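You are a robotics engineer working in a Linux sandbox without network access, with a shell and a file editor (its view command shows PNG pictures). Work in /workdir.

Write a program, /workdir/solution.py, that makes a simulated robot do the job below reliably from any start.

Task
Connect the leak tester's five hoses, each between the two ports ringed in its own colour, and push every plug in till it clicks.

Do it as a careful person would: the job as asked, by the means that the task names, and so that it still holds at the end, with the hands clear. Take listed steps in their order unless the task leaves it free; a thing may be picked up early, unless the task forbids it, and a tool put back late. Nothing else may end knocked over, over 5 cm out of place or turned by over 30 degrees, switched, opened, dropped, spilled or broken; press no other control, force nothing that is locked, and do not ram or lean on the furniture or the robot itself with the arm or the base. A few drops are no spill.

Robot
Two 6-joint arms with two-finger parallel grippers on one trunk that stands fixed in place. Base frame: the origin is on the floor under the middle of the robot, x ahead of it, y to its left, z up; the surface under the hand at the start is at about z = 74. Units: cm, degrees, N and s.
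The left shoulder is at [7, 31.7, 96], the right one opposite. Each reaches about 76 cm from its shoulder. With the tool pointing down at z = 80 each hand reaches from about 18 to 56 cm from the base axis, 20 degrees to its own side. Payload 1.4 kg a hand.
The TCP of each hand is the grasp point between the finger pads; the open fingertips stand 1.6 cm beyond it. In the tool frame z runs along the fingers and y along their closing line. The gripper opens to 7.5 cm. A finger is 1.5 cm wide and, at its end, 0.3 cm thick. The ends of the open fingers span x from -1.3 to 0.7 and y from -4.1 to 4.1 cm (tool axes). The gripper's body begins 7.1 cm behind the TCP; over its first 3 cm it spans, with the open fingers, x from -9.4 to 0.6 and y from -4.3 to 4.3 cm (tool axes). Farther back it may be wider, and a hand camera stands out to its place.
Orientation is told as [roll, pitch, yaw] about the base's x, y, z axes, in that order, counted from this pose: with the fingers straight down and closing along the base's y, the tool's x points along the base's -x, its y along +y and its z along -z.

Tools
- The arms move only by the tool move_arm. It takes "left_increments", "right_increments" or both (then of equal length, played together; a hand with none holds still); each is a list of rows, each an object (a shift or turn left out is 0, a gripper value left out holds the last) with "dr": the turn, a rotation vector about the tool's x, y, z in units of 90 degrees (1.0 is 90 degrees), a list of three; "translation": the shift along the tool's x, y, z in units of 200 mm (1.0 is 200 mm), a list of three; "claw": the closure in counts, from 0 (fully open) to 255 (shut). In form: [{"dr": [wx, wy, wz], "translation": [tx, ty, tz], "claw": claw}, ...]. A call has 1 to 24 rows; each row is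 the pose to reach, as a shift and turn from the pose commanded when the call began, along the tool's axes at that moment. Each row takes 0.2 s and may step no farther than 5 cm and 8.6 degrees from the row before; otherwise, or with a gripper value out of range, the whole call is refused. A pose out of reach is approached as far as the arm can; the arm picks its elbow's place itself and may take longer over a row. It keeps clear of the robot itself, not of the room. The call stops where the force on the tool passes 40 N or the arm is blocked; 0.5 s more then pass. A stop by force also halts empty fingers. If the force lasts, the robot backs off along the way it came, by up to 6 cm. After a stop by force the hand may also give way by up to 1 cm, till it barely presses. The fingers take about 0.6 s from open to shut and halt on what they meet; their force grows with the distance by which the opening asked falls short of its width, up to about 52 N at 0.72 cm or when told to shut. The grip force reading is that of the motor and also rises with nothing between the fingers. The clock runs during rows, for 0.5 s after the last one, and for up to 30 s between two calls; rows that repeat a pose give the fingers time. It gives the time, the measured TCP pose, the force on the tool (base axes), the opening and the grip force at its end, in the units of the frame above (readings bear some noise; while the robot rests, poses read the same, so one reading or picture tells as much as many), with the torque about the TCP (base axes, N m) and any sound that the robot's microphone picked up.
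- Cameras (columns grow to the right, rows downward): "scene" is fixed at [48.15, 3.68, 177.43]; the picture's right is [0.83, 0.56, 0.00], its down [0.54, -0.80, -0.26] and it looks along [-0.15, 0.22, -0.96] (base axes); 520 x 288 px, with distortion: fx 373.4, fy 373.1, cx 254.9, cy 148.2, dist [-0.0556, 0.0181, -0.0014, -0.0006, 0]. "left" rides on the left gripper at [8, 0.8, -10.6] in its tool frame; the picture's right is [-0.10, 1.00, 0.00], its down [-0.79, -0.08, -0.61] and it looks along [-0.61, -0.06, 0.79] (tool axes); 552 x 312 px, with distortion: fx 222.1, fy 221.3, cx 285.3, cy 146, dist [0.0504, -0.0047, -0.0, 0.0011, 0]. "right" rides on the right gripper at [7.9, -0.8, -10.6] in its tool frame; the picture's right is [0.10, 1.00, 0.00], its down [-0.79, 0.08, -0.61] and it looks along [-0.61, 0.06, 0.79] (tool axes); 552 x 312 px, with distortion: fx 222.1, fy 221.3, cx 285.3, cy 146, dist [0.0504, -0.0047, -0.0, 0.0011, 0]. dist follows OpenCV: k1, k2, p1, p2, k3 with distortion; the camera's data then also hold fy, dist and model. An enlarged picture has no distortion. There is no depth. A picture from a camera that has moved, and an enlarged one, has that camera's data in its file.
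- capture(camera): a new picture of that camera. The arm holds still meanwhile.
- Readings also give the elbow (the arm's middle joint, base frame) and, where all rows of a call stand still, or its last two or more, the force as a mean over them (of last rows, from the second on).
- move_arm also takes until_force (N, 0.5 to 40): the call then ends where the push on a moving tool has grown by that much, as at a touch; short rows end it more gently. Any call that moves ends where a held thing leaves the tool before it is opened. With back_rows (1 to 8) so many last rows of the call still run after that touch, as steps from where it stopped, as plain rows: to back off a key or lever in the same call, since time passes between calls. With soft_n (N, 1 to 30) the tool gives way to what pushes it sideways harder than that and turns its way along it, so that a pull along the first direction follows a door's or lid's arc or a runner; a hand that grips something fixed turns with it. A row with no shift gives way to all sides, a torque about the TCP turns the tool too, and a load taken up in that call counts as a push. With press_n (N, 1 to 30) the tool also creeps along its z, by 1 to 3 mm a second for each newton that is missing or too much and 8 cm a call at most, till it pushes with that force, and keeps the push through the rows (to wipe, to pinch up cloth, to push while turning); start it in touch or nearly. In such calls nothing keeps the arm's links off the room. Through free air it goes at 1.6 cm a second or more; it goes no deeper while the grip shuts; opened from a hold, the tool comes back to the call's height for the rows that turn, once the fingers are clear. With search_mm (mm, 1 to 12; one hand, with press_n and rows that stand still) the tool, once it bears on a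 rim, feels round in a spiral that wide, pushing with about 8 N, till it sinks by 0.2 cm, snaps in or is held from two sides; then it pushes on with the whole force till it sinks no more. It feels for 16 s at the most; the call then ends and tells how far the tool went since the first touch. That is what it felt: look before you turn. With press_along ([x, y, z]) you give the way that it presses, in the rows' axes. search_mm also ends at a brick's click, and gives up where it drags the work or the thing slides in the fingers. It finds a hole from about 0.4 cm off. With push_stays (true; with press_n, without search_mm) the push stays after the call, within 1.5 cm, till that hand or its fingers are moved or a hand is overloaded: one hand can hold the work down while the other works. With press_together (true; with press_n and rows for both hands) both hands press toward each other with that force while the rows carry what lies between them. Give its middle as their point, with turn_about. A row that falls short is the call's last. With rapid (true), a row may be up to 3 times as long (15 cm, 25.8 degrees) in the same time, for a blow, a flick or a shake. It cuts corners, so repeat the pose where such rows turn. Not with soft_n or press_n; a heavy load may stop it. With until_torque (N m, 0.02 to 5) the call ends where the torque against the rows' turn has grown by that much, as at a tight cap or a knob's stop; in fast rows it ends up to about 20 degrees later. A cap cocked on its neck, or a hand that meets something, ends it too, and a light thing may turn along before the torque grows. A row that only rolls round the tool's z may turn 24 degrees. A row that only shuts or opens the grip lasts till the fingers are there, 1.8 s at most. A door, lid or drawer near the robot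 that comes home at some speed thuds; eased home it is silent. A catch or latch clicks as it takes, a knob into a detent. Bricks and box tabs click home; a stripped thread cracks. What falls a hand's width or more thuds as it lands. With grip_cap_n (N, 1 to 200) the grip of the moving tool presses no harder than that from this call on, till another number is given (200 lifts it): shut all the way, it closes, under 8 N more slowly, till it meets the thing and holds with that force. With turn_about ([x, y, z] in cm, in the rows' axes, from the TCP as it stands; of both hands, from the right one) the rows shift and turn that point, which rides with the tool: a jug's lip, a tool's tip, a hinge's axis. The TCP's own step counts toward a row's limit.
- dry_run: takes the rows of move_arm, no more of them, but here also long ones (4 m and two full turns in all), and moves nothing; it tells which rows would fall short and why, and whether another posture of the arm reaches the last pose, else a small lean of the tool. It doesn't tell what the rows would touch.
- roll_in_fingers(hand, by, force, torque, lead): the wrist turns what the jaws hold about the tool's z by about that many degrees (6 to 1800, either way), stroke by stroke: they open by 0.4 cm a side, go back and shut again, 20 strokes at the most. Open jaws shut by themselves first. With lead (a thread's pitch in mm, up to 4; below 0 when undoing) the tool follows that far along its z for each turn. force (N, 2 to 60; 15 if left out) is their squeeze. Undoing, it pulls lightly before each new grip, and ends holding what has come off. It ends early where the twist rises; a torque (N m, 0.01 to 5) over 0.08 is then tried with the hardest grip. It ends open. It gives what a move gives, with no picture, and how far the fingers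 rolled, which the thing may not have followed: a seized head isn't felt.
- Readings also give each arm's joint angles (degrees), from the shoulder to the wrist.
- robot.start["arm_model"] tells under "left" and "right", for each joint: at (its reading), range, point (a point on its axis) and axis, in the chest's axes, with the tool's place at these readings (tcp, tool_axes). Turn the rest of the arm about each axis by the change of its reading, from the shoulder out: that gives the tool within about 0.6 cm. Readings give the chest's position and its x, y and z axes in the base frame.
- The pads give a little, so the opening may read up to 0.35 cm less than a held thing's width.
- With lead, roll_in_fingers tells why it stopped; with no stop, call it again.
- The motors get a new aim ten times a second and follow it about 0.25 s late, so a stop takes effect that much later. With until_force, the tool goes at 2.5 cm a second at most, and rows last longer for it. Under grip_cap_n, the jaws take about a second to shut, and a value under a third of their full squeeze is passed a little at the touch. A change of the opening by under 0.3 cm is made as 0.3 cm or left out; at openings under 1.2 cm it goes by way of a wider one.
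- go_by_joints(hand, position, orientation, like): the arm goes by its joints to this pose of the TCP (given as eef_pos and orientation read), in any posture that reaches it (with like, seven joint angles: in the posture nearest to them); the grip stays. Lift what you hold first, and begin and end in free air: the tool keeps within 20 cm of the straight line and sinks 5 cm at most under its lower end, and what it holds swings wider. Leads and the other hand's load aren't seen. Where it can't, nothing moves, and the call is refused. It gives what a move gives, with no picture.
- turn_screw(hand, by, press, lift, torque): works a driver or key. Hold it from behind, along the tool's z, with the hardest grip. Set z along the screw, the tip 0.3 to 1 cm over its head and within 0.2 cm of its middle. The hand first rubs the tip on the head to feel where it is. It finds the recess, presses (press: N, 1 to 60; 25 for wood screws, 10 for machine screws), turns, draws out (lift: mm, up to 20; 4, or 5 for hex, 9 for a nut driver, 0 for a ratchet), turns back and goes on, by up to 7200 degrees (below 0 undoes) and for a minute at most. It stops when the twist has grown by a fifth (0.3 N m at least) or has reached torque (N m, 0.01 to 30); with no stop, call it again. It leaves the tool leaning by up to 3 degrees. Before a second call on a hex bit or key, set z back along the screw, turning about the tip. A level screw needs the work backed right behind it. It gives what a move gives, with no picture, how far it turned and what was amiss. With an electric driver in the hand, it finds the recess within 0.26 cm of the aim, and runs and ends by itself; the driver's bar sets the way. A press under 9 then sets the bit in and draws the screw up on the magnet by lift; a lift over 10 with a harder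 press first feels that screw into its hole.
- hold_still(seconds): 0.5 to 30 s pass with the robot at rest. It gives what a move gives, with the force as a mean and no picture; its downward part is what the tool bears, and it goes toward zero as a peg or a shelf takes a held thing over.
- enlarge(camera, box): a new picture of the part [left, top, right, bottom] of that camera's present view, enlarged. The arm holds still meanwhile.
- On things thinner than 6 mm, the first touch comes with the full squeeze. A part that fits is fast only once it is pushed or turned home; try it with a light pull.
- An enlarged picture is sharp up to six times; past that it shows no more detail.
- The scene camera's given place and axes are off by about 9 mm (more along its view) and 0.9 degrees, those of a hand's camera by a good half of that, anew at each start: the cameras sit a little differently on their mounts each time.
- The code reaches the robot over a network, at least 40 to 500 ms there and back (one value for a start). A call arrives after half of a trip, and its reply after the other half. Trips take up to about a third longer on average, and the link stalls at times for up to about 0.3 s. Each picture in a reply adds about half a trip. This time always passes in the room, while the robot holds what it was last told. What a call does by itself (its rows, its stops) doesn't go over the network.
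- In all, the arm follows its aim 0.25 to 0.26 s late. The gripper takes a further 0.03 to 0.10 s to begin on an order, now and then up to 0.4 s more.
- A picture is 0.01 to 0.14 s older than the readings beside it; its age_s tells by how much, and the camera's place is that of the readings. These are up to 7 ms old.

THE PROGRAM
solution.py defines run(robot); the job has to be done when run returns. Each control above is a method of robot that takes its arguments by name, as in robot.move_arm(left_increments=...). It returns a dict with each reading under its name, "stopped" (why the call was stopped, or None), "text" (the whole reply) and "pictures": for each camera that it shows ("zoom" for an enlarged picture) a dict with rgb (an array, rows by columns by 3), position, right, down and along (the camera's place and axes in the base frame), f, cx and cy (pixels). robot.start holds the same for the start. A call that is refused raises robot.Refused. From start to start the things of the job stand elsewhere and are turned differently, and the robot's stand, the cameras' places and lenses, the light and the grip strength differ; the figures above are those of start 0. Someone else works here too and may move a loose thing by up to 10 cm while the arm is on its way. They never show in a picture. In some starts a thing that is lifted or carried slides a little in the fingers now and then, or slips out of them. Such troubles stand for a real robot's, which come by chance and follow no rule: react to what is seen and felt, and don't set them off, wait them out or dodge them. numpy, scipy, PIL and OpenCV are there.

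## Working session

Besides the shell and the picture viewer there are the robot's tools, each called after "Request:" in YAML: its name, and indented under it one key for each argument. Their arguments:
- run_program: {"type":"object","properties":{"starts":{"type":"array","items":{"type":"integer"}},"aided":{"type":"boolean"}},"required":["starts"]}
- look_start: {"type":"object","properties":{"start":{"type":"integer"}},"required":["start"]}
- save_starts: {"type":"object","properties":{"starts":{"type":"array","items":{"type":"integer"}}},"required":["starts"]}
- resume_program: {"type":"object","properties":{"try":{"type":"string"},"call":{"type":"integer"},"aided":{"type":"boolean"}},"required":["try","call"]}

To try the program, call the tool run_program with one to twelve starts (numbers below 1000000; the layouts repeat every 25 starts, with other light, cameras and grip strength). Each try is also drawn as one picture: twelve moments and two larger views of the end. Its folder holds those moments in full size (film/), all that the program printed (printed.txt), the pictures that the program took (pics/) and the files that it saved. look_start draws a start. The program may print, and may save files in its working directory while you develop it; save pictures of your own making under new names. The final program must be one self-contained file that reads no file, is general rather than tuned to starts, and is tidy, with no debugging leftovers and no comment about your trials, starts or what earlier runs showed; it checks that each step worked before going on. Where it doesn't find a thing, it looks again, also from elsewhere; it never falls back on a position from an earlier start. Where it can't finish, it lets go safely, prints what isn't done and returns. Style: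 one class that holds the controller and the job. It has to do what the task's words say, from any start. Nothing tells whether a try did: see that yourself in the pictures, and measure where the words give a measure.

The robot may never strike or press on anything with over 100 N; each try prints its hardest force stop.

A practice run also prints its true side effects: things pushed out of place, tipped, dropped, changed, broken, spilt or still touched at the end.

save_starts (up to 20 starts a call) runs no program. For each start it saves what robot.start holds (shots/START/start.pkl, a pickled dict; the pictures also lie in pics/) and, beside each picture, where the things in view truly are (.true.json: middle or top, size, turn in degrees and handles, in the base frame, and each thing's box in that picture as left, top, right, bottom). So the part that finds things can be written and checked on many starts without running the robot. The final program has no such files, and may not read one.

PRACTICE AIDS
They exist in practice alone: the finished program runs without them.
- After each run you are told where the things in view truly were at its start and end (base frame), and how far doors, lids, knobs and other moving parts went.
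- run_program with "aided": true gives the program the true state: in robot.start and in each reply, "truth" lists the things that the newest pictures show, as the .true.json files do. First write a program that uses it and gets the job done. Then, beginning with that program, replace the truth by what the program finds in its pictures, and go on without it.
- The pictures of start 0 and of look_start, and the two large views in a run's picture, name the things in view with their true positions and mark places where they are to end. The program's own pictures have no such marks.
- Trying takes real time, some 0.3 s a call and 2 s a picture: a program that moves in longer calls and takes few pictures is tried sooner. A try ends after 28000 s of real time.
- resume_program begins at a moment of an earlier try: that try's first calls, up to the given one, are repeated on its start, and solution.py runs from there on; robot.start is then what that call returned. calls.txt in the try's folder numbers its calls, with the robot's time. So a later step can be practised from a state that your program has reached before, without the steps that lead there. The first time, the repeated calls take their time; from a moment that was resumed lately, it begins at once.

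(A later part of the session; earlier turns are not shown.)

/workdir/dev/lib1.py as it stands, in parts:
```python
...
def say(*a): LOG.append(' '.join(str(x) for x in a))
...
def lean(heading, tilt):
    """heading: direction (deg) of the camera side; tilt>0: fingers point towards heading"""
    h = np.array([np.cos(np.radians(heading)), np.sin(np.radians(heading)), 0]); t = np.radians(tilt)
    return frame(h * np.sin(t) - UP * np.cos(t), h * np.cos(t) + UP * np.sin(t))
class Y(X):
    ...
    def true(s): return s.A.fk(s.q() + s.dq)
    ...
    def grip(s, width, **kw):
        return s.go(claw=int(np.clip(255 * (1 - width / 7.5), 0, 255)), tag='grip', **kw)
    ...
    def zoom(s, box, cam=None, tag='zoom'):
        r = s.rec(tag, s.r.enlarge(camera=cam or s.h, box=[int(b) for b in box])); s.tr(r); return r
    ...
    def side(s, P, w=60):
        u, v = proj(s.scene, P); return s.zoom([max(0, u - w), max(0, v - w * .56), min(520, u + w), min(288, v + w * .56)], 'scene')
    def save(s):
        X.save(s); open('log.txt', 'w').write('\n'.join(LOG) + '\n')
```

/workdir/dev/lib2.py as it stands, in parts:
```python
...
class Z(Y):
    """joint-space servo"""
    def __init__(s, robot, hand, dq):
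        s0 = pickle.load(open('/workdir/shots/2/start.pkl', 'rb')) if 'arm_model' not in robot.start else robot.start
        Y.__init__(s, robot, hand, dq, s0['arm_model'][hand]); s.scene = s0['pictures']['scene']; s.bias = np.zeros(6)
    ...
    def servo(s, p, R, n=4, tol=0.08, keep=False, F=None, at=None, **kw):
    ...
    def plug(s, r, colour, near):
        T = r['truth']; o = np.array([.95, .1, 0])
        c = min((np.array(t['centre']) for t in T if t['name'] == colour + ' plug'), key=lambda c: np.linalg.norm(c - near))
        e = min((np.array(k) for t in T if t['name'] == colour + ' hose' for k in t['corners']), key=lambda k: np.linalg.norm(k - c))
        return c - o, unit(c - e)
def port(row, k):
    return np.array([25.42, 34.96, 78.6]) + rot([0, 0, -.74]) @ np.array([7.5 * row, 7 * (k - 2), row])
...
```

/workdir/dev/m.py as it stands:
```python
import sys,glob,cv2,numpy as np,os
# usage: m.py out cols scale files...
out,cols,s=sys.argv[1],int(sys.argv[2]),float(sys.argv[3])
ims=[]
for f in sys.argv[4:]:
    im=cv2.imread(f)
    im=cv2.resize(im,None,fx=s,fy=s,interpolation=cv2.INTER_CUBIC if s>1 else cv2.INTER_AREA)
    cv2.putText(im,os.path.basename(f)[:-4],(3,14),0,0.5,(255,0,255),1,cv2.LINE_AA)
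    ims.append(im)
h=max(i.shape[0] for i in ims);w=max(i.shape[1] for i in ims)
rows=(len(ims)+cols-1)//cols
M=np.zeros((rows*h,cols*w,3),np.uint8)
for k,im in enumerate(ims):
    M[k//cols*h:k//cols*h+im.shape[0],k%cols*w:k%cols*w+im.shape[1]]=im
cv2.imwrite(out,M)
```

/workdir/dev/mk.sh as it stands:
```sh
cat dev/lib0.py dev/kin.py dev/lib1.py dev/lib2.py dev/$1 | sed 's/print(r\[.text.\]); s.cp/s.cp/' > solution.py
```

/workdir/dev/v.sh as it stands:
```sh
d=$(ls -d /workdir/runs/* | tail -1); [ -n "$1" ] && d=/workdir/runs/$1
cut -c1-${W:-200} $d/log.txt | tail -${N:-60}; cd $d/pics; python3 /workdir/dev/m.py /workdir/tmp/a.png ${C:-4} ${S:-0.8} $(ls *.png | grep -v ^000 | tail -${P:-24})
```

View /workdir/tmp/a.png

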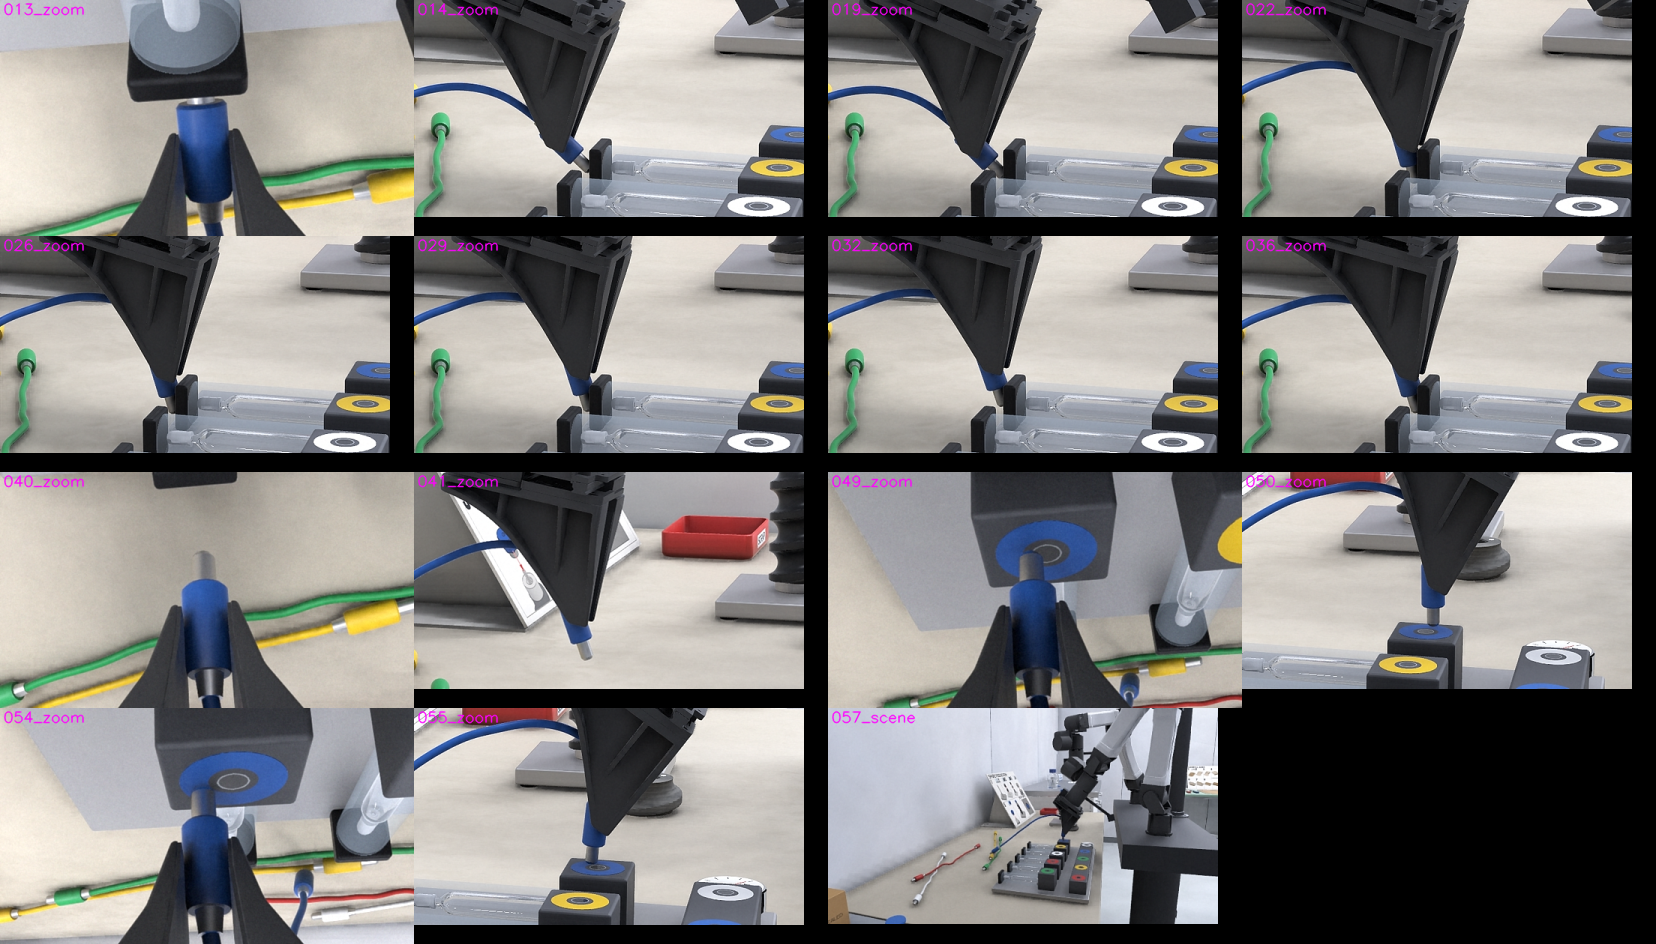

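```bash
cd /workdir; cat > dev/e6.py <<'E'
def run(robot):
    x = Z(robot, 'left', [0, 0.23, -0.02, 2.11, -2.06, 2.11]); x.watch = ['blue plug']
    x.cp = x.cp - [-0.35, 0.12, -0.54]; x.claw = 255
    try:
        p, R = x.true(); tip = np.array([.98, 0, 3.88]); P = port(1, 0)
        say(p + R @ tip, P)
        x.servo(P + [0, 0, .5] - R @ tip, R, n=6, step=1)
        x.zoom([230, 70, 350, 140]); x.side(P + [0, 0, 2], 30)
        x.servo(P + [0, 0, -.3] - R @ tip, R, n=1, step=.3, keep=True)
        x.zoom([230, 70, 350, 140]); x.side(P + [0, 0, 2], 30)
        for F in (3, 6, 10, 15, 20, 25):
            p, R1 = x.true(); z = (p + R1 @ tip)[2]
            T = np.r_[P[:2], z]
            x.servo(T - R @ tip, R, n=1, step=.5, keep=True, F=(0, 0, -F), at=T, hold=1)
            p, R1 = x.true(); say('tip', p + R1 @ tip - P)
            x.side(P + [0, 0, 2], 30)
        x.zoom([230, 70, 350, 140])
    finally: x.save()
E
sh dev/mk.sh e6.py
```

```text
(no output)
```

Request:
resume_program:
  try: "010_start2"
  call: 40
  aided: true

```text
start 2: the program crashed; ended at 45 s after 0 calls; force stops 0; side effects: leak plug blue chamber is still touched; picture: runs/011_start2/film.png
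truly, at the start (base frame, cm): blue hose middle [51.1, 45.2, 74.4]; blue plug middle [51.8, 61.5, 74.7], turned 178.0 degrees; blue plug middle [50.6, 28.9, 74.7], turned -1.0 degrees; red hose middle [67.5, 36.1, 74.7]; red plug middle [69.6, 52.3, 74.7], turned -13.0 degrees; red plug middle [66.6, 19.8, 74.7], turned -179.0 degrees; white hose middle [67.7, 47.8, 74.4]; white plug middle [61.8, 63.1, 74.7], turned 19.0 degrees; white plug middle [73.5, 32.6, 74.7], turned -159.0 degrees; green hose middle [57.2, 23.4, 74.4]; green plug middle [54.6, 39.5, 74.7], turned 4.0 degrees; green plug middle [61.8, 7.8, 74.7], turned -159.0 degrees; yellow hose middle [61.9, 14.9, 74.4]; yellow plug middle [56.8, 30.4, 74.7], turned -162.0 degrees; yellow plug middle [67.6, -0.4, 74.7], turned 20.0 degrees; leak tester middle [35.2, 33.7, 76.8], turned -90.0 degrees
truly, at the end (base frame, cm): blue hose middle [43.8, 23.8, 84.5]; blue plug middle [56.6, 27.1, 76.1], turned -167.0 degrees; blue plug middle [33.4, 21.0, 82.2], turned -169.0 degrees; red hose middle [67.5, 36.1, 74.7]; red plug middle [69.6, 52.3, 74.7], turned -13.0 degrees; red plug middle [66.6, 19.8, 74.7], turned -179.0 degrees; white hose middle [67.7, 47.8, 74.4]; white plug middle [61.8, 63.1, 74.7], turned 19.0 degrees; white plug middle [73.5, 32.6, 74.7], turned -159.0 degrees; green hose middle [57.2, 23.4, 74.4]; green plug middle [54.7, 39.5, 74.7], turned 7.0 degrees; green plug middle [61.9, 7.9, 74.7], turned -162.0 degrees; yellow hose middle [61.8, 14.8, 74.4]; yellow plug middle [56.7, 30.3, 74.7], turned -166.0 degrees; yellow plug middle [67.4, -0.5, 74.7], turned 20.0 degrees; leak tester middle [35.2, 33.7, 76.8], turned -90.0 degrees
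Traceback (most recent call last):
  File "solution.py", line 164, in run
    x = Z(robot, 'left', [0, 0.23, -0.02, 2.11, -2.06, 2.11]); x.watch = ['blue plug']
  File "solution.py", line 133, in __init__
    Y.__init__(s, robot, hand, dq, s0['arm_model'][hand]); s.scene = s0['pictures']['scene']; s.bias = np.zeros(6)
                                                                     ~~~~~~~~~~~~~~^^^^^^^^^
KeyError: 'scene'
```

```bash
cd /workdir; W=260 C=4 S=0.75 P=11 sh dev/v.sh
```

```text
cut: /workdir/runs/011_start2/log.txt: No such file or directory
dev/v.sh: line 2: cd: /workdir/runs/011_start2/pics: No such file or directory
ls: cannot access '*.png': No such file or directory
Traceback (most recent call last):
  File "/workdir/dev/m.py", line 10, in <module>
    h=max(i.shape[0] for i in ims);w=max(i.shape[1] for i in ims)
ValueError: max() iterable argument is empty
```

View /workdir/tmp/a.png

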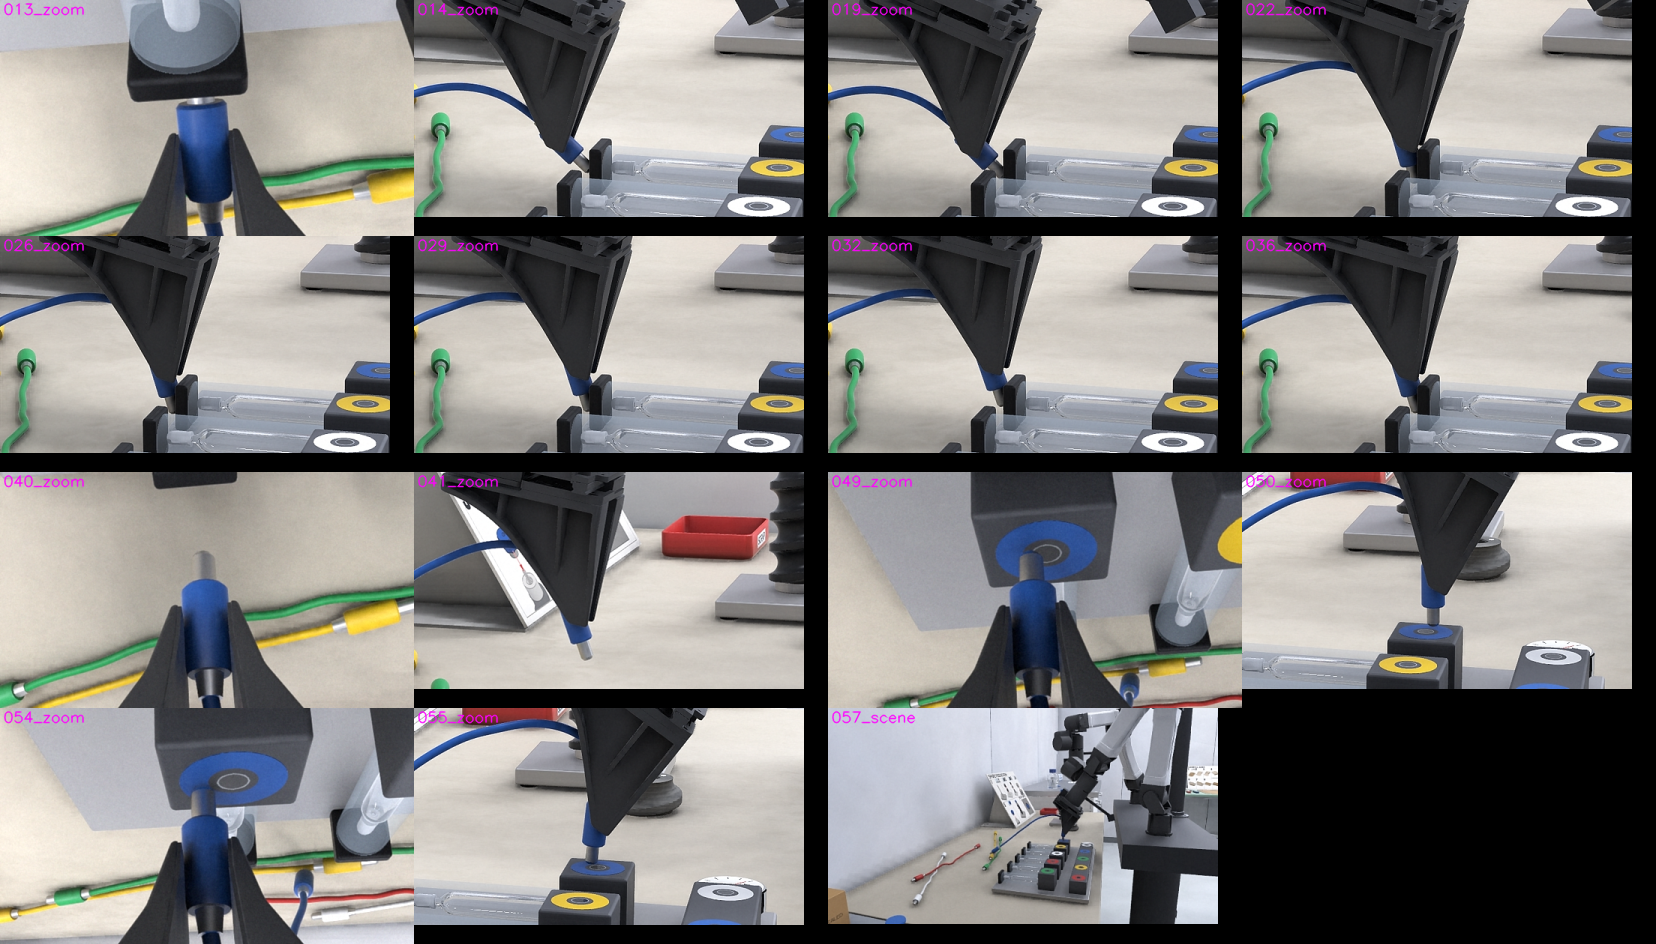

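```bash
cd /workdir; sed -i "s/if 'arm_model' not in robot.start else/if 'scene' not in robot.start.get('pictures', {}) else/" dev/lib2.py; sh dev/mk.sh e6.py; cat > dev/v.sh <<'E'
d=$(ls -d /workdir/runs/* | tail -1); [ -n "$1" ] && d=/workdir/runs/$1
rm -f /workdir/tmp/a.png
cut -c1-${W:-200} $d/log.txt | tail -${N:-60}; cd $d/pics && python3 /workdir/dev/m.py /workdir/tmp/a.png ${C:-4} ${S:-0.8} $(ls *.png | grep -v ^000 | tail -${P:-24})
E
```

```text
(no output)
```

Request:
resume_program:
  try: "010_start2"
  call: 40
  aided: true

```text
start 2: the program ran to its end; ended at 66 s after 24 calls; force stops 0; side effects: leak plug blue chamber is still touched; picture: runs/012_start2/film.png
truly, at the start (base frame, cm): blue hose middle [51.1, 45.2, 74.4]; blue plug middle [51.8, 61.5, 74.7], turned 178.0 degrees; blue plug middle [50.6, 28.9, 74.7], turned -1.0 degrees; red hose middle [67.5, 36.1, 74.7]; red plug middle [69.6, 52.3, 74.7], turned -13.0 degrees; red plug middle [66.6, 19.8, 74.7], turned -179.0 degrees; white hose middle [67.7, 47.8, 74.4]; white plug middle [61.8, 63.1, 74.7], turned 19.0 degrees; white plug middle [73.5, 32.6, 74.7], turned -159.0 degrees; green hose middle [57.2, 23.4, 74.4]; green plug middle [54.6, 39.5, 74.7], turned 4.0 degrees; green plug middle [61.8, 7.8, 74.7], turned -159.0 degrees; yellow hose middle [61.9, 14.9, 74.4]; yellow plug middle [56.8, 30.4, 74.7], turned -162.0 degrees; yellow plug middle [67.6, -0.4, 74.7], turned 20.0 degrees; leak tester middle [35.2, 33.7, 76.8], turned -90.0 degrees
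truly, at the end (base frame, cm): blue hose middle [44.1, 24.1, 84.8]; blue plug middle [56.6, 27.1, 76.1], turned -167.0 degrees; blue plug middle [34.0, 21.6, 81.9], turned -169.0 degrees; red hose middle [67.5, 36.1, 74.7]; red plug middle [69.6, 52.3, 74.7], turned -13.0 degrees; red plug middle [66.6, 19.8, 74.7], turned -179.0 degrees; white hose middle [67.7, 47.8, 74.4]; white plug middle [61.8, 63.1, 74.7], turned 19.0 degrees; white plug middle [73.5, 32.6, 74.7], turned -159.0 degrees; green hose middle [57.2, 23.4, 74.4]; green plug middle [54.7, 39.5, 74.7], turned 7.0 degrees; green plug middle [61.9, 7.9, 74.7], turned -162.0 degrees; yellow hose middle [61.8, 14.8, 74.4]; yellow plug middle [56.7, 30.3, 74.7], turned -166.0 degrees; yellow plug middle [67.4, -0.5, 74.7], turned 20.0 degrees; leak tester middle [35.2, 33.7, 76.8], turned -90.0 degrees
```

```bash
cd /workdir; W=260 C=4 S=0.75 P=11 sh dev/v.sh
```

```text
[32.35 20.16 79.96] [32.74 20.86 79.6 ]
1 servo0 clk 46.2 true [31.6  20.77 83.79] lag [-0.17 -0.1  -0.19] F [0.9, -0.7, -1.2] op 1.27 58.1 q [ 23.  -4. 145.  11. 103.  19.] None [] err [-0.17 -0.09 -0.2 ] [ 0.1  -0.33  0.19]
2 servo1 clk 47.1 true [31.65 20.96 83.75] lag [-0.29  0.01 -0.43] F [-0.5, -0.1, -0.6] op 1.27 58.3 q [ 23.  -4. 145.  11. 103.  18.] None [] err [-0.12  0.11 -0.24] [ 0.17 -0.24  0.23]
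3 servo2 clk 48.0 true [31.65 20.92 83.95] lag [-0.39  0.13 -0.47] F [0.1, -1.1, 0.1] op 1.27 58.3 q [ 23.  -4. 144.  12. 103.  18.] None [] err [-0.12  0.06 -0.04] [-0.    0.27 -0.06]
4 servo3 clk 48.9 true [31.83 20.89 84.07] lag [-0.33  0.17 -0.38] F [-1.0, 0.4, -0.6] op 1.27 57.9 q [ 23.  -4. 144.  12. 102.  18.] None [] err [0.06 0.03 0.09] [-0.1   0.07 -0.11]
5 servo4 clk 49.8 true [31.96 20.73 84.14] lag [-0.23  0.08 -0.25] F [0.1, -0.4, -0.9] op 1.27 58.1 q [ 23.  -4. 144.  11. 103.  18.] None [] err [ 0.19 -0.12  0.15] [-0.1  -0.33 -0.12]
6 servo5 clk 50.7 true [31.77 20.87 84.  ] lag [-0.23  0.1  -0.23] F [0.1, 1.1, 0.1] op 1.27 58.3 q [ 23.  -4. 144.  12. 103.  18.] None [] err [-0.    0.01  0.02] [-0.    0.07  0.04]
    7 [([56.6, 27.1, 76.1], 53), ([33.7, 21.7, 82.4], 2)]
    8 [([56.6, 27.1, 76.1], 53), ([33.7, 21.7, 82.4], 1)]
9 servo0 clk 52.6 true [32.03 20.79 83.51] lag [0.01 0.02 0.1 ] F [0.4, -0.7, 0.9] op 1.27 58.0 q [ 23.  -3. 145.   9. 103.  18.] None [] err [ 0.26 -0.07  0.33] [-0.29 -0.62 -0.02]
    10 [([56.6, 27.1, 76.1], 53), ([34.0, 21.6, 81.9], 1)]
    11 [([56.6, 27.1, 76.1], 53), ([34.0, 21.6, 81.9], 1)]
12 servo0 clk 54.9 true [31.95 20.79 83.45] lag [ 1.22 -0.37  0.74] F [-0.7, -0.8, 2.0] op 1.27 57.5 q [ 23.  -3. 145.   9. 103.  18.] None [] err [ 0.18 -0.07 -0.07] [-0.29 -0.42 -0.11]
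tip [ 0.21 -0.09 -0.02]
    13 [([56.6, 27.1, 76.1], 53), ([34.0, 21.6, 81.9], 1)]
14 servo0 clk 56.7 true [31.9  20.77 83.43] lag [ 2.39 -0.81  1.34] F [1.9, -0.3, 4.0] op 1.27 58.1 q [ 23.  -3. 145.   9. 102.  18.] None [] err [ 0.13 -0.09 -0.03] [-0.37 -0.32 -0.16]
tip [ 0.15 -0.11 -0.05]
    15 [([56.6, 27.1, 76.1], 53), ([34.0, 21.6, 81.9], 1)]
16 servo0 clk 58.7 true [31.74 20.69 83.36] lag [ 3.78 -1.45  2.02] F [0.8, -0.1, 7.9] op 1.27 58.0 q [ 23.  -3. 145.  10. 102.  18.] None [] err [-0.03 -0.16 -0.07] [-0.35  0.08 -0.25]
tip [-0.03 -0.19 -0.12]
    17 [([56.6, 27.1, 76.1], 53), ([34.0, 21.6, 81.9], 1)]
18 servo0 clk 60.9 true [31.6  20.68 83.27] lag [ 5.42 -2.22  2.75] F [0.2, 0.3, 12.6] op 1.27 58.2 q [ 23.  -3. 145.  10. 102.  19.] None [] err [-0.17 -0.18 -0.09] [-0.22  0.69  0.11]
tip [-0.22 -0.19 -0.22]
    19 [([56.6, 27.1, 76.1], 53), ([34.0, 21.6, 81.9], 1)]
20 servo0 clk 62.9 true [31.42 20.72 83.15] lag [ 6.91 -2.94  3.37] F [-0.3, -0.9, 17.9] op 1.27 58.5 q [ 23.  -3. 145.  10. 102.  19.] None [] err [-0.35 -0.14 -0.12] [-0.31  0.69  0.06]
tip [-0.4  -0.16 -0.35]
    21 [([56.6, 27.1, 76.1], 53), ([34.0, 21.6, 81.9], 1)]
22 servo0 clk 65.0 true [31.09 20.78 82.76] lag [ 8.09 -3.6   3.62] F [0.0, -1.4, 21.0] op 1.27 58.2 q [ 23.  -3. 146.  10. 102.  19.] None [] err [-0.68 -0.07 -0.37] [-0.11  1.49 -0.13]
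tip [-0.78 -0.08 -0.75]
    23 [([56.6, 27.1, 76.1], 53), ([34.0, 21.6, 81.9], 1)]
    24 [([56.6, 27.1, 76.1], 53), ([34.0, 21.6, 81.9], 1)]
```

View /workdir/tmp/a.png

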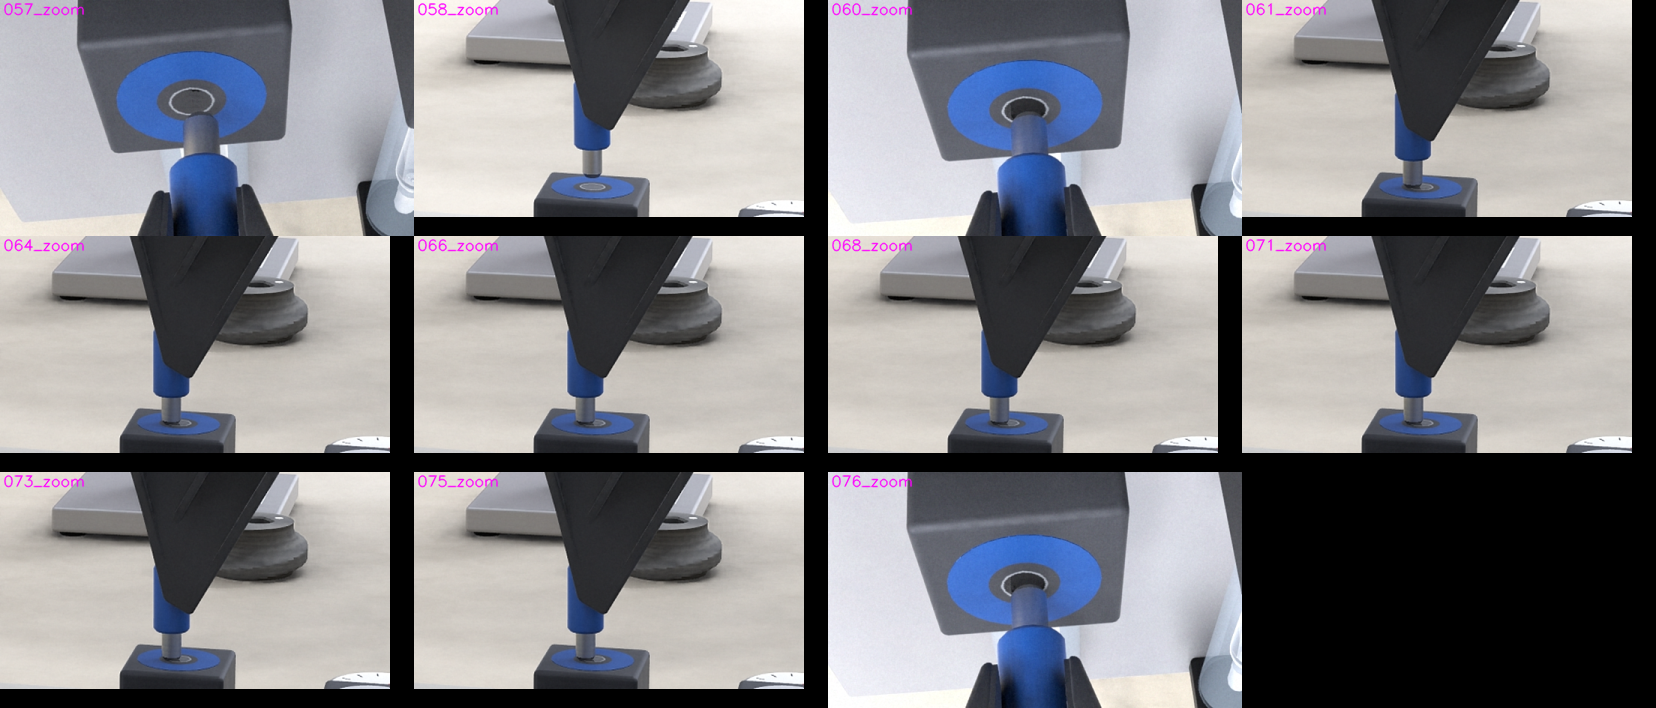

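```bash
cd /workdir; tail -26 runs/012_start2/calls.txt | tr '\n' ';'; cat > dev/e7.py <<'E'
def run(robot):
    x = Z(robot, 'left', [0, 0.23, -0.02, 2.11, -2.06, 2.11]); x.watch = ['blue plug']
    x.cp = x.cp - [0.01, 0.02, .1]; x.claw = 255
    try:
        p, R = x.true(); tip = np.array([.98, 0, 3.88]); P = port(1, 0)
        for dx in (.1, -.1, -.3, -.5):
            T = P + [dx, -.05, 0]
            x.servo(T - R @ tip, R, n=1, step=.5, keep=True, F=(0, 0, -3), at=T, hold=1)
            p, R1 = x.true(); say('tip', p + R1 @ tip - P)
            x.zoom([230, 70, 350, 140]); x.side(P + [0, 0, 2], 30)
            if (p + R1 @ tip - P)[2] < -.2: break
        for F in (6, 10, 15, 20, 25):
            p, R1 = x.true(); z = (p + R1 @ tip)[2]
            T = np.r_[P[:2] + [-.1, -.05], z]
            x.servo(T - R @ tip, R, n=1, step=.5, keep=True, F=(0, 0, -F), at=T, hold=1)
            p, R1 = x.true(); say('tip', p + R1 @ tip - P, x.last['text'].split('\n')[-2:])
            x.side(P + [0, 0, 2], 30)
        x.zoom([230, 70, 350, 140])
    finally: x.save()
E
sh dev/mk.sh e7.py
```

```text
39 44.4 s move_arm;40 45.3 s move_arm;41 46.2 s move_arm;42 47.1 s move_arm;43 48.0 s move_arm;44 48.9 s move_arm;45 49.8 s move_arm;46 50.7 s move_arm;47 50.9 s enlarge;48 51.2 s enlarge;49 52.6 s move_arm;50 52.8 s enlarge;51 53.0 s enlarge;52 54.9 s move_arm;53 55.1 s enlarge;54 56.7 s move_arm;55 56.9 s enlarge;56 58.7 s move_arm;57 58.9 s enlarge;58 60.9 s move_arm;59 61.1 s enlarge;60 62.9 s move_arm;61 63.1 s enlarge;62 65.0 s move_arm;63 65.2 s enlarge;64 65.4 s enlarge;
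```

Request:
resume_program:
  try: "012_start2"
  call: 49
  aided: true

```text
start 2: the program ran to its end; ended at 70 s after 23 calls; force stops 0; side effects: leak plug blue chamber is still touched; picture: runs/013_start2/film.png
truly, at the start (base frame, cm): blue hose middle [51.1, 45.2, 74.4]; blue plug middle [51.8, 61.5, 74.7], turned 178.0 degrees; blue plug middle [50.6, 28.9, 74.7], turned -1.0 degrees; red hose middle [67.5, 36.1, 74.7]; red plug middle [69.6, 52.3, 74.7], turned -13.0 degrees; red plug middle [66.6, 19.8, 74.7], turned -179.0 degrees; white hose middle [67.7, 47.8, 74.4]; white plug middle [61.8, 63.1, 74.7], turned 19.0 degrees; white plug middle [73.5, 32.6, 74.7], turned -159.0 degrees; green hose middle [57.2, 23.4, 74.4]; green plug middle [54.6, 39.5, 74.7], turned 4.0 degrees; green plug middle [61.8, 7.8, 74.7], turned -159.0 degrees; yellow hose middle [61.9, 14.9, 74.4]; yellow plug middle [56.8, 30.4, 74.7], turned -162.0 degrees; yellow plug middle [67.6, -0.4, 74.7], turned 20.0 degrees; leak tester middle [35.2, 33.7, 76.8], turned -90.0 degrees
truly, at the end (base frame, cm): blue hose middle [43.8, 24.1, 84.2]; blue plug middle [56.6, 27.1, 76.1], turned -167.0 degrees; blue plug middle [33.7, 21.5, 80.7], turned -169.0 degrees; red hose middle [67.5, 36.1, 74.7]; red plug middle [69.6, 52.3, 74.7], turned -13.0 degrees; red plug middle [66.6, 19.8, 74.7], turned -179.0 degrees; white hose middle [67.7, 47.8, 74.4]; white plug middle [61.8, 63.1, 74.7], turned 19.0 degrees; white plug middle [73.5, 32.6, 74.7], turned -159.0 degrees; green hose middle [57.2, 23.4, 74.4]; green plug middle [54.7, 39.5, 74.7], turned 7.0 degrees; green plug middle [61.9, 7.9, 74.7], turned -162.0 degrees; yellow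 hose middle [61.8, 14.8, 74.4]; yellow plug middle [56.7, 30.3, 74.7], turned -166.0 degrees; yellow plug middle [67.4, -0.5, 74.7], turned 20.0 degrees; leak tester middle [35.2, 33.7, 76.8], turned -90.0 degrees
```

```bash
cd /workdir; W=260 C=4 S=0.75 P=14 sh dev/v.sh
```

```text
1 servo0 clk 54.1 true [31.97 20.78 83.47] lag [ 1.18 -0.39  0.73] F [0.3, -0.5, 3.0] op 1.27 58.1 q [ 23.  -4. 145.   9. 103.  18.] None [] err [ 0.14 -0.05 -0.  ] [-0.01 -0.   -0.2 ]
tip [ 0.24 -0.1  -0.  ]
    2 [([56.6, 27.1, 76.1], 53), ([34.0, 21.6, 81.9], 1)]
    3 [([56.6, 27.1, 76.1], 53), ([34.0, 21.6, 81.9], 1)]
4 servo0 clk 55.8 true [31.65 20.72 83.37] lag [ 1.2  -0.5   0.62] F [2.2, -0.5, 0.3] op 1.27 58.1 q [ 23.  -4. 146.   9. 102.  18.] None [] err [ 0.02 -0.1  -0.11] [-0.43  0.02 -0.24]
tip [-0.08 -0.19 -0.11]
    5 [([56.6, 27.1, 76.1], 53), ([33.7, 21.5, 81.8], 1)]
    6 [([56.6, 27.1, 76.1], 53), ([33.7, 21.5, 81.8], 1)]
7 servo0 clk 57.5 true [31.48 20.79 83.45] lag [ 1.25 -0.53  0.59] F [2.0, 0.2, 0.9] op 1.27 57.4 q [ 23.  -5. 146.   9. 102.  19.] None [] err [ 0.05 -0.03 -0.02] [-0.41  0.12  0.06]
tip [-0.26 -0.11 -0.03]
    8 [([56.6, 27.1, 76.1], 53), ([33.5, 21.6, 81.8], 1)]
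    9 [([56.6, 27.1, 76.1], 53), ([33.5, 21.6, 81.8], 1)]
10 servo0 clk 59.2 true [31.38 20.76 83.49] lag [ 1.34 -0.57  0.62] F [1.0, -0.4, -0.7] op 1.27 57.8 q [ 23.  -5. 147.   9. 102.  19.] None [] err [ 0.15 -0.07  0.01] [-0.49 -0.07  0.01]
tip [-0.34 -0.15  0.01]
    11 [([56.6, 27.1, 76.1], 53), ([33.5, 21.6, 81.9], 1)]
    12 [([56.6, 27.1, 76.1], 53), ([33.5, 21.6, 81.9], 1)]
13 servo0 clk 61.4 true [31.31 20.74 83.44] lag [ 2.08 -1.03  1.25] F [0.5, -1.2, 3.8] op 1.27 58.1 q [ 23.  -5. 147.   9. 103.  19.] None [] err [-0.32 -0.09 -0.04] [-0.22 -0.18  0.05]
tip [-0.41 -0.15 -0.03] ['chest position: [-0.01, -0.01, 96.0]', 'chest axes: [[1.0, 0.0, 0.0], [0.0, 1.0, 0.0], [0.0, 0.0, 1.0]]']
    14 [([56.6, 27.1, 76.1], 53), ([33.5, 21.6, 81.9], 0)]
15 servo0 clk 63.1 true [31.44 20.64 83.1 ] lag [ 3.35 -1.7   1.71] F [2.1, -0.6, 4.7] op 1.27 57.9 q [ 23.  -3. 146.   9. 103.  19.] None [] err [-0.18 -0.18 -0.34] [0.06 0.61 0.01]
tip [-0.33 -0.23 -0.38] ['chest position: [-0.01, -0.01, 96.0]', 'chest axes: [[1.0, 0.0, 0.0], [0.0, 1.0, 0.0001], [0.0, -0.0001, 1.0]]']
    16 [([56.6, 27.1, 76.1], 53), ([33.7, 21.5, 81.6], 0)]
17 servo0 clk 65.3 true [31.31 20.8  82.76] lag [ 4.86 -2.3   2.28] F [3.3, -3.1, 5.9] op 1.27 57.6 q [ 23.  -3. 146.   8. 102.  18.] None [] err [-0.32 -0.02 -0.34] [-0.41  1.22 -0.52]
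tip [-0.5  -0.11 -0.74] ['chest position: [-0.01, -0.02, 96.0]', 'chest axes: [[1.0, 0.0, 0.0], [0.0, 1.0, 0.0001], [0.0, -0.0001, 1.0]]']
    18 [([56.6, 27.1, 76.1], 53), ([33.7, 21.6, 81.3], 1)]
19 servo0 clk 67.3 true [31.2  20.75 82.54] lag [ 6.25 -3.03  2.89] F [1.6, -2.2, 11.6] op 1.27 57.6 q [ 23.  -3. 147.   7. 102.  18.] None [] err [-0.43 -0.08 -0.19] [-0.49  0.93 -0.58]
tip [-0.59 -0.17 -0.95] ['chest position: [-0.02, -0.02, 96.0]', 'chest axes: [[1.0, 0.0, 0.0001], [0.0, 1.0, 0.0001], [-0.0001, -0.0001, 1.0]]']
    20 [([56.6, 27.1, 76.1], 53), ([33.7, 21.6, 81.2], 1)]
21 servo0 clk 69.3 true [31.08 20.73 82.07] lag [ 7.56 -3.77  3.11] F [4.0, -4.1, 9.2] op 1.27 57.9 q [ 23.  -2. 147.   7. 102.  19.] None ['heard: snap'] err [-0.55 -0.1  -0.46] [-0.37  1.43 -0.22]
tip [-0.74 -0.17 -1.43] ['chest axes: [[1.0, 0.0, 0.0], [0.0, 1.0, 0.0002], [0.0, -0.0002, 1.0]]', 'heard: snap']
    22 [([56.6, 27.1, 76.1], 53), ([33.7, 21.5, 80.7], 0)]
    23 [([56.6, 27.1, 76.1], 53), ([33.7, 21.5, 80.7], 0)]
```

View /workdir/tmp/a.png

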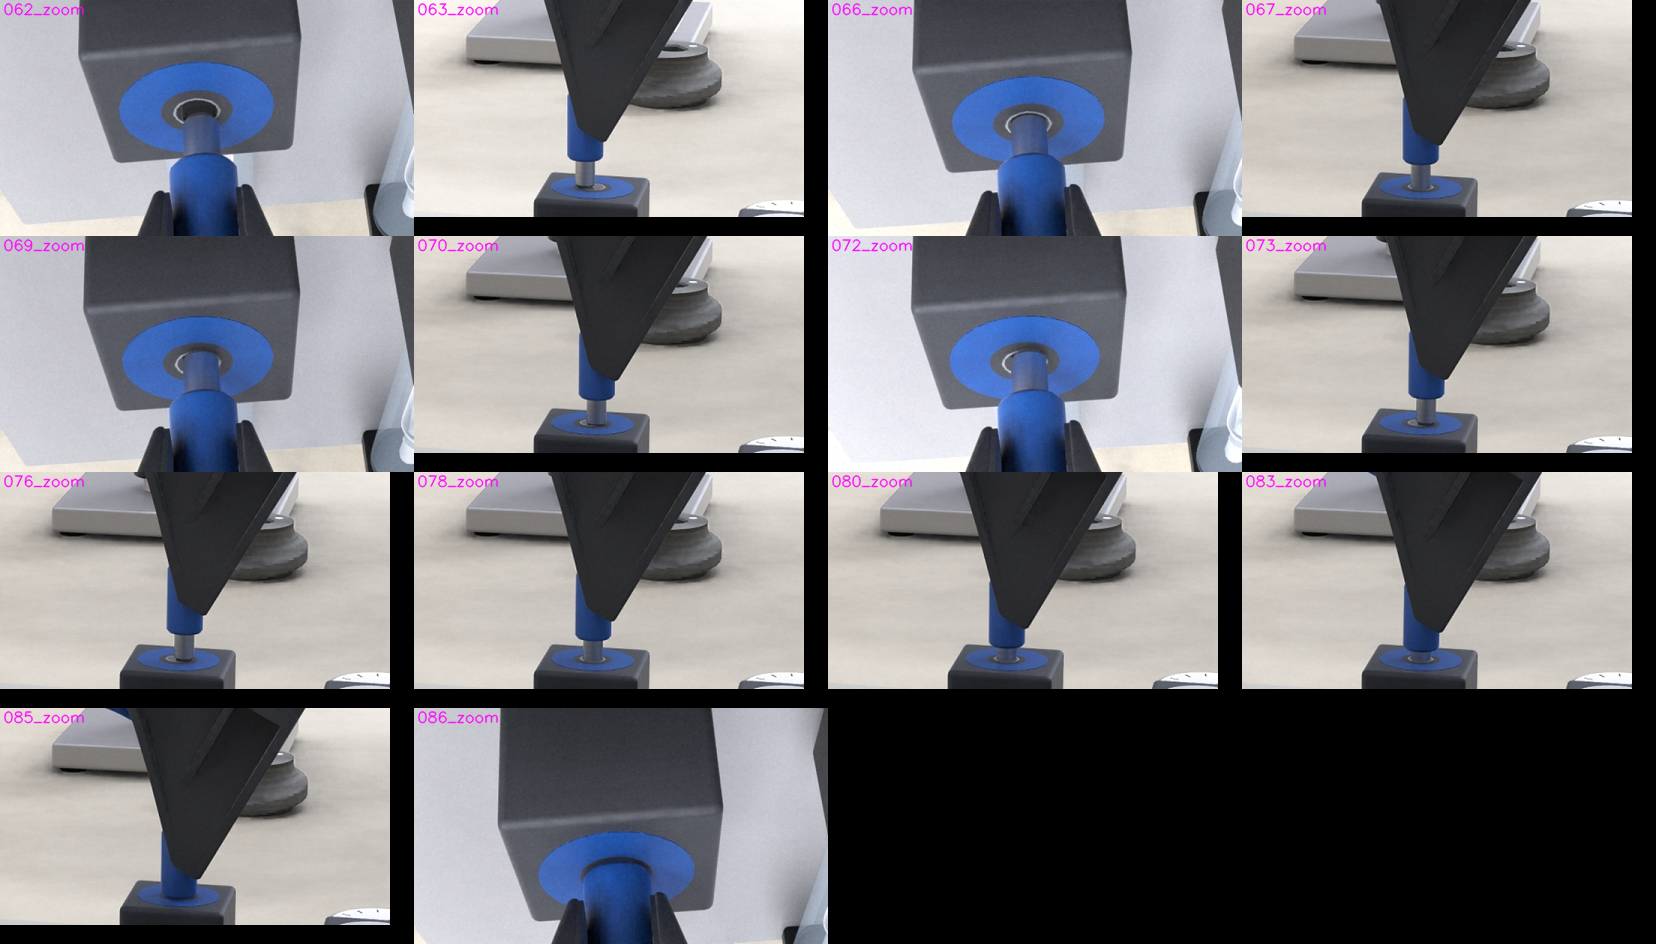

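```bash
cd /workdir; tail -4 runs/013_start2/calls.txt | tr '\n' ';'; cat > dev/e8.py <<'E'
def run(robot):
    x = Z(robot, 'left', [0, 0.23, -0.02, 2.11, -2.06, 2.11]); x.watch = ['blue plug']
    L = pickle.load(open('/workdir/runs/013_start2/log.pkl', 'rb')); x.cp, x.cR = L[-1][2:]; x.claw = 255
    try:
        p, R = x.true(); P = port(1, 0)
        x.servo(p + [.4, 0, .2], R, n=1, step=1)
        x.grip(2.6, hold=2)
        x.side(P + [10, 3, 3], 70)
        x.servo(p - 6 * R[:, 2], R, n=1, step=1)
        x.servo(p + [0, 0, 16], lean(180, -25), n=1)
        x.side(P + [10, 3, 3], 70)
        x.r.hold_still(seconds=3)
        x.side(P + [10, 3, 3], 70)
        x.servo([52, 27, 90], lean(180, -35), n=1, claw=0)
        x.zoom([0, 0, 552, 312])
        r = x.side(P + [10, 3, 3], 70)
        c, a = x.plug(r, 'blue', np.array([56, 27, 76])); say(c, a)
    finally: x.save()
E
sh dev/mk.sh e8.py
```

```text
69 67.5 s enlarge;70 69.3 s move_arm;71 69.5 s enlarge;72 69.8 s enlarge;
```

Request:
resume_program:
  try: "013_start2"
  call: 70
  aided: true

```text
start 2: the program ran to its end; ended at 85 s after 11 calls; force stops 0; side effects: none; picture: runs/014_start2/film.png
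truly, at the start (base frame, cm): blue hose middle [51.1, 45.2, 74.4]; blue plug middle [51.8, 61.5, 74.7], turned 178.0 degrees; blue plug middle [50.6, 28.9, 74.7], turned -1.0 degrees; red hose middle [67.5, 36.1, 74.7]; red plug middle [69.6, 52.3, 74.7], turned -13.0 degrees; red plug middle [66.6, 19.8, 74.7], turned -179.0 degrees; white hose middle [67.7, 47.8, 74.4]; white plug middle [61.8, 63.1, 74.7], turned 19.0 degrees; white plug middle [73.5, 32.6, 74.7], turned -159.0 degrees; green hose middle [57.2, 23.4, 74.4]; green plug middle [54.6, 39.5, 74.7], turned 4.0 degrees; green plug middle [61.8, 7.8, 74.7], turned -159.0 degrees; yellow hose middle [61.9, 14.9, 74.4]; yellow plug middle [56.8, 30.4, 74.7], turned -162.0 degrees; yellow plug middle [67.6, -0.4, 74.7], turned 20.0 degrees; leak tester middle [35.2, 33.7, 76.8], turned -90.0 degrees
truly, at the end (base frame, cm): blue hose middle [43.8, 24.1, 84.2]; blue plug middle [56.6, 27.1, 76.1], turned -167.0 degrees; blue plug middle [33.7, 21.5, 80.7], turned -169.0 degrees; red hose middle [67.5, 36.1, 74.7]; red plug middle [69.6, 52.3, 74.7], turned -13.0 degrees; red plug middle [66.6, 19.8, 74.7], turned -179.0 degrees; white hose middle [67.7, 47.8, 74.4]; white plug middle [61.8, 63.1, 74.7], turned 19.0 degrees; white plug middle [73.5, 32.6, 74.7], turned -159.0 degrees; green hose middle [57.2, 23.4, 74.4]; green plug middle [54.7, 39.5, 74.7], turned 7.0 degrees; green plug middle [61.9, 7.9, 74.7], turned -162.0 degrees; yellow hose middle [61.8, 14.8, 74.4]; yellow plug middle [56.7, 30.3, 74.7], turned -166.0 degrees; yellow plug middle [67.4, -0.5, 74.7], turned 20.0 degrees; leak tester middle [35.2, 33.7, 76.8], turned -90.0 degrees
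```

```bash
cd /workdir; W=260 C=3 S=1 P=5 sh dev/v.sh
```

```text
1 servo0 clk 72.0 true [31.69 20.76 82.32] lag [0.2  0.02 0.08] F [-1.5, 0.5, 0.1] op 1.27 58.1 q [ 23.  -2. 147.   6. 102.  18.] None [] err [0.21 0.02 0.06] [ 0.04 -1.01  0.03]
2 grip clk 73.6 true [31.56 20.81 82.21] lag [ 0.07  0.07 -0.04] F [-0.2, 0.3, 0.4] op 2.67 0.1 q [ 23.  -1. 147.   6. 102.  18.] None []
    3 [([56.6, 27.1, 76.1], 53), ([33.7, 21.5, 80.7], 0)]
4 servo0 clk 76.0 true [28.11 21.06 86.9 ] lag [-0.21  0.26 -0.5 ] F [0.7, -0.9, 0.3] op 2.67 0.1 q [ 25. -16. 145.  24. 103.  21.] None [] err [-0.22  0.26 -0.49] [ 0.3   0.62 -0.19]
5 servo0 clk 77.5 true [31.08 20.73 97.83] lag [ 0.   -0.01 -0.23] F [-1.3, 0.9, -1.1] op 2.67 0.0 q [ 23. -14. 118.  50. 101.  18.] None [] err [ 0.   -0.01 -0.23] [ 0.04 -0.19 -0.33]
    6 [([56.6, 27.1, 76.1], 53), ([33.7, 21.5, 80.7], 0)]
    7 [([56.6, 27.1, 76.1], 53), ([33.7, 21.5, 80.7], 0)]
8 servo0 clk 84.3 true [51.67 26.5  90.18] lag [-0.33 -0.51  0.18] F [-1.3, 0.3, -0.4] op 7.5 0.0 q [  5.  22. 101.  21.  95.   2.] None [] err [-0.33 -0.5   0.18] [0.16 0.16 0.11]
    9 [([56.6, 27.1, 76.1], 53), ([33.7, 21.5, 80.7], 0)]
    10 [([56.6, 27.1, 76.1], 53), ([33.7, 21.5, 80.7], 0)]
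[55.65 27.   76.1 ] [ 0.78  0.17 -0.6 ]
```

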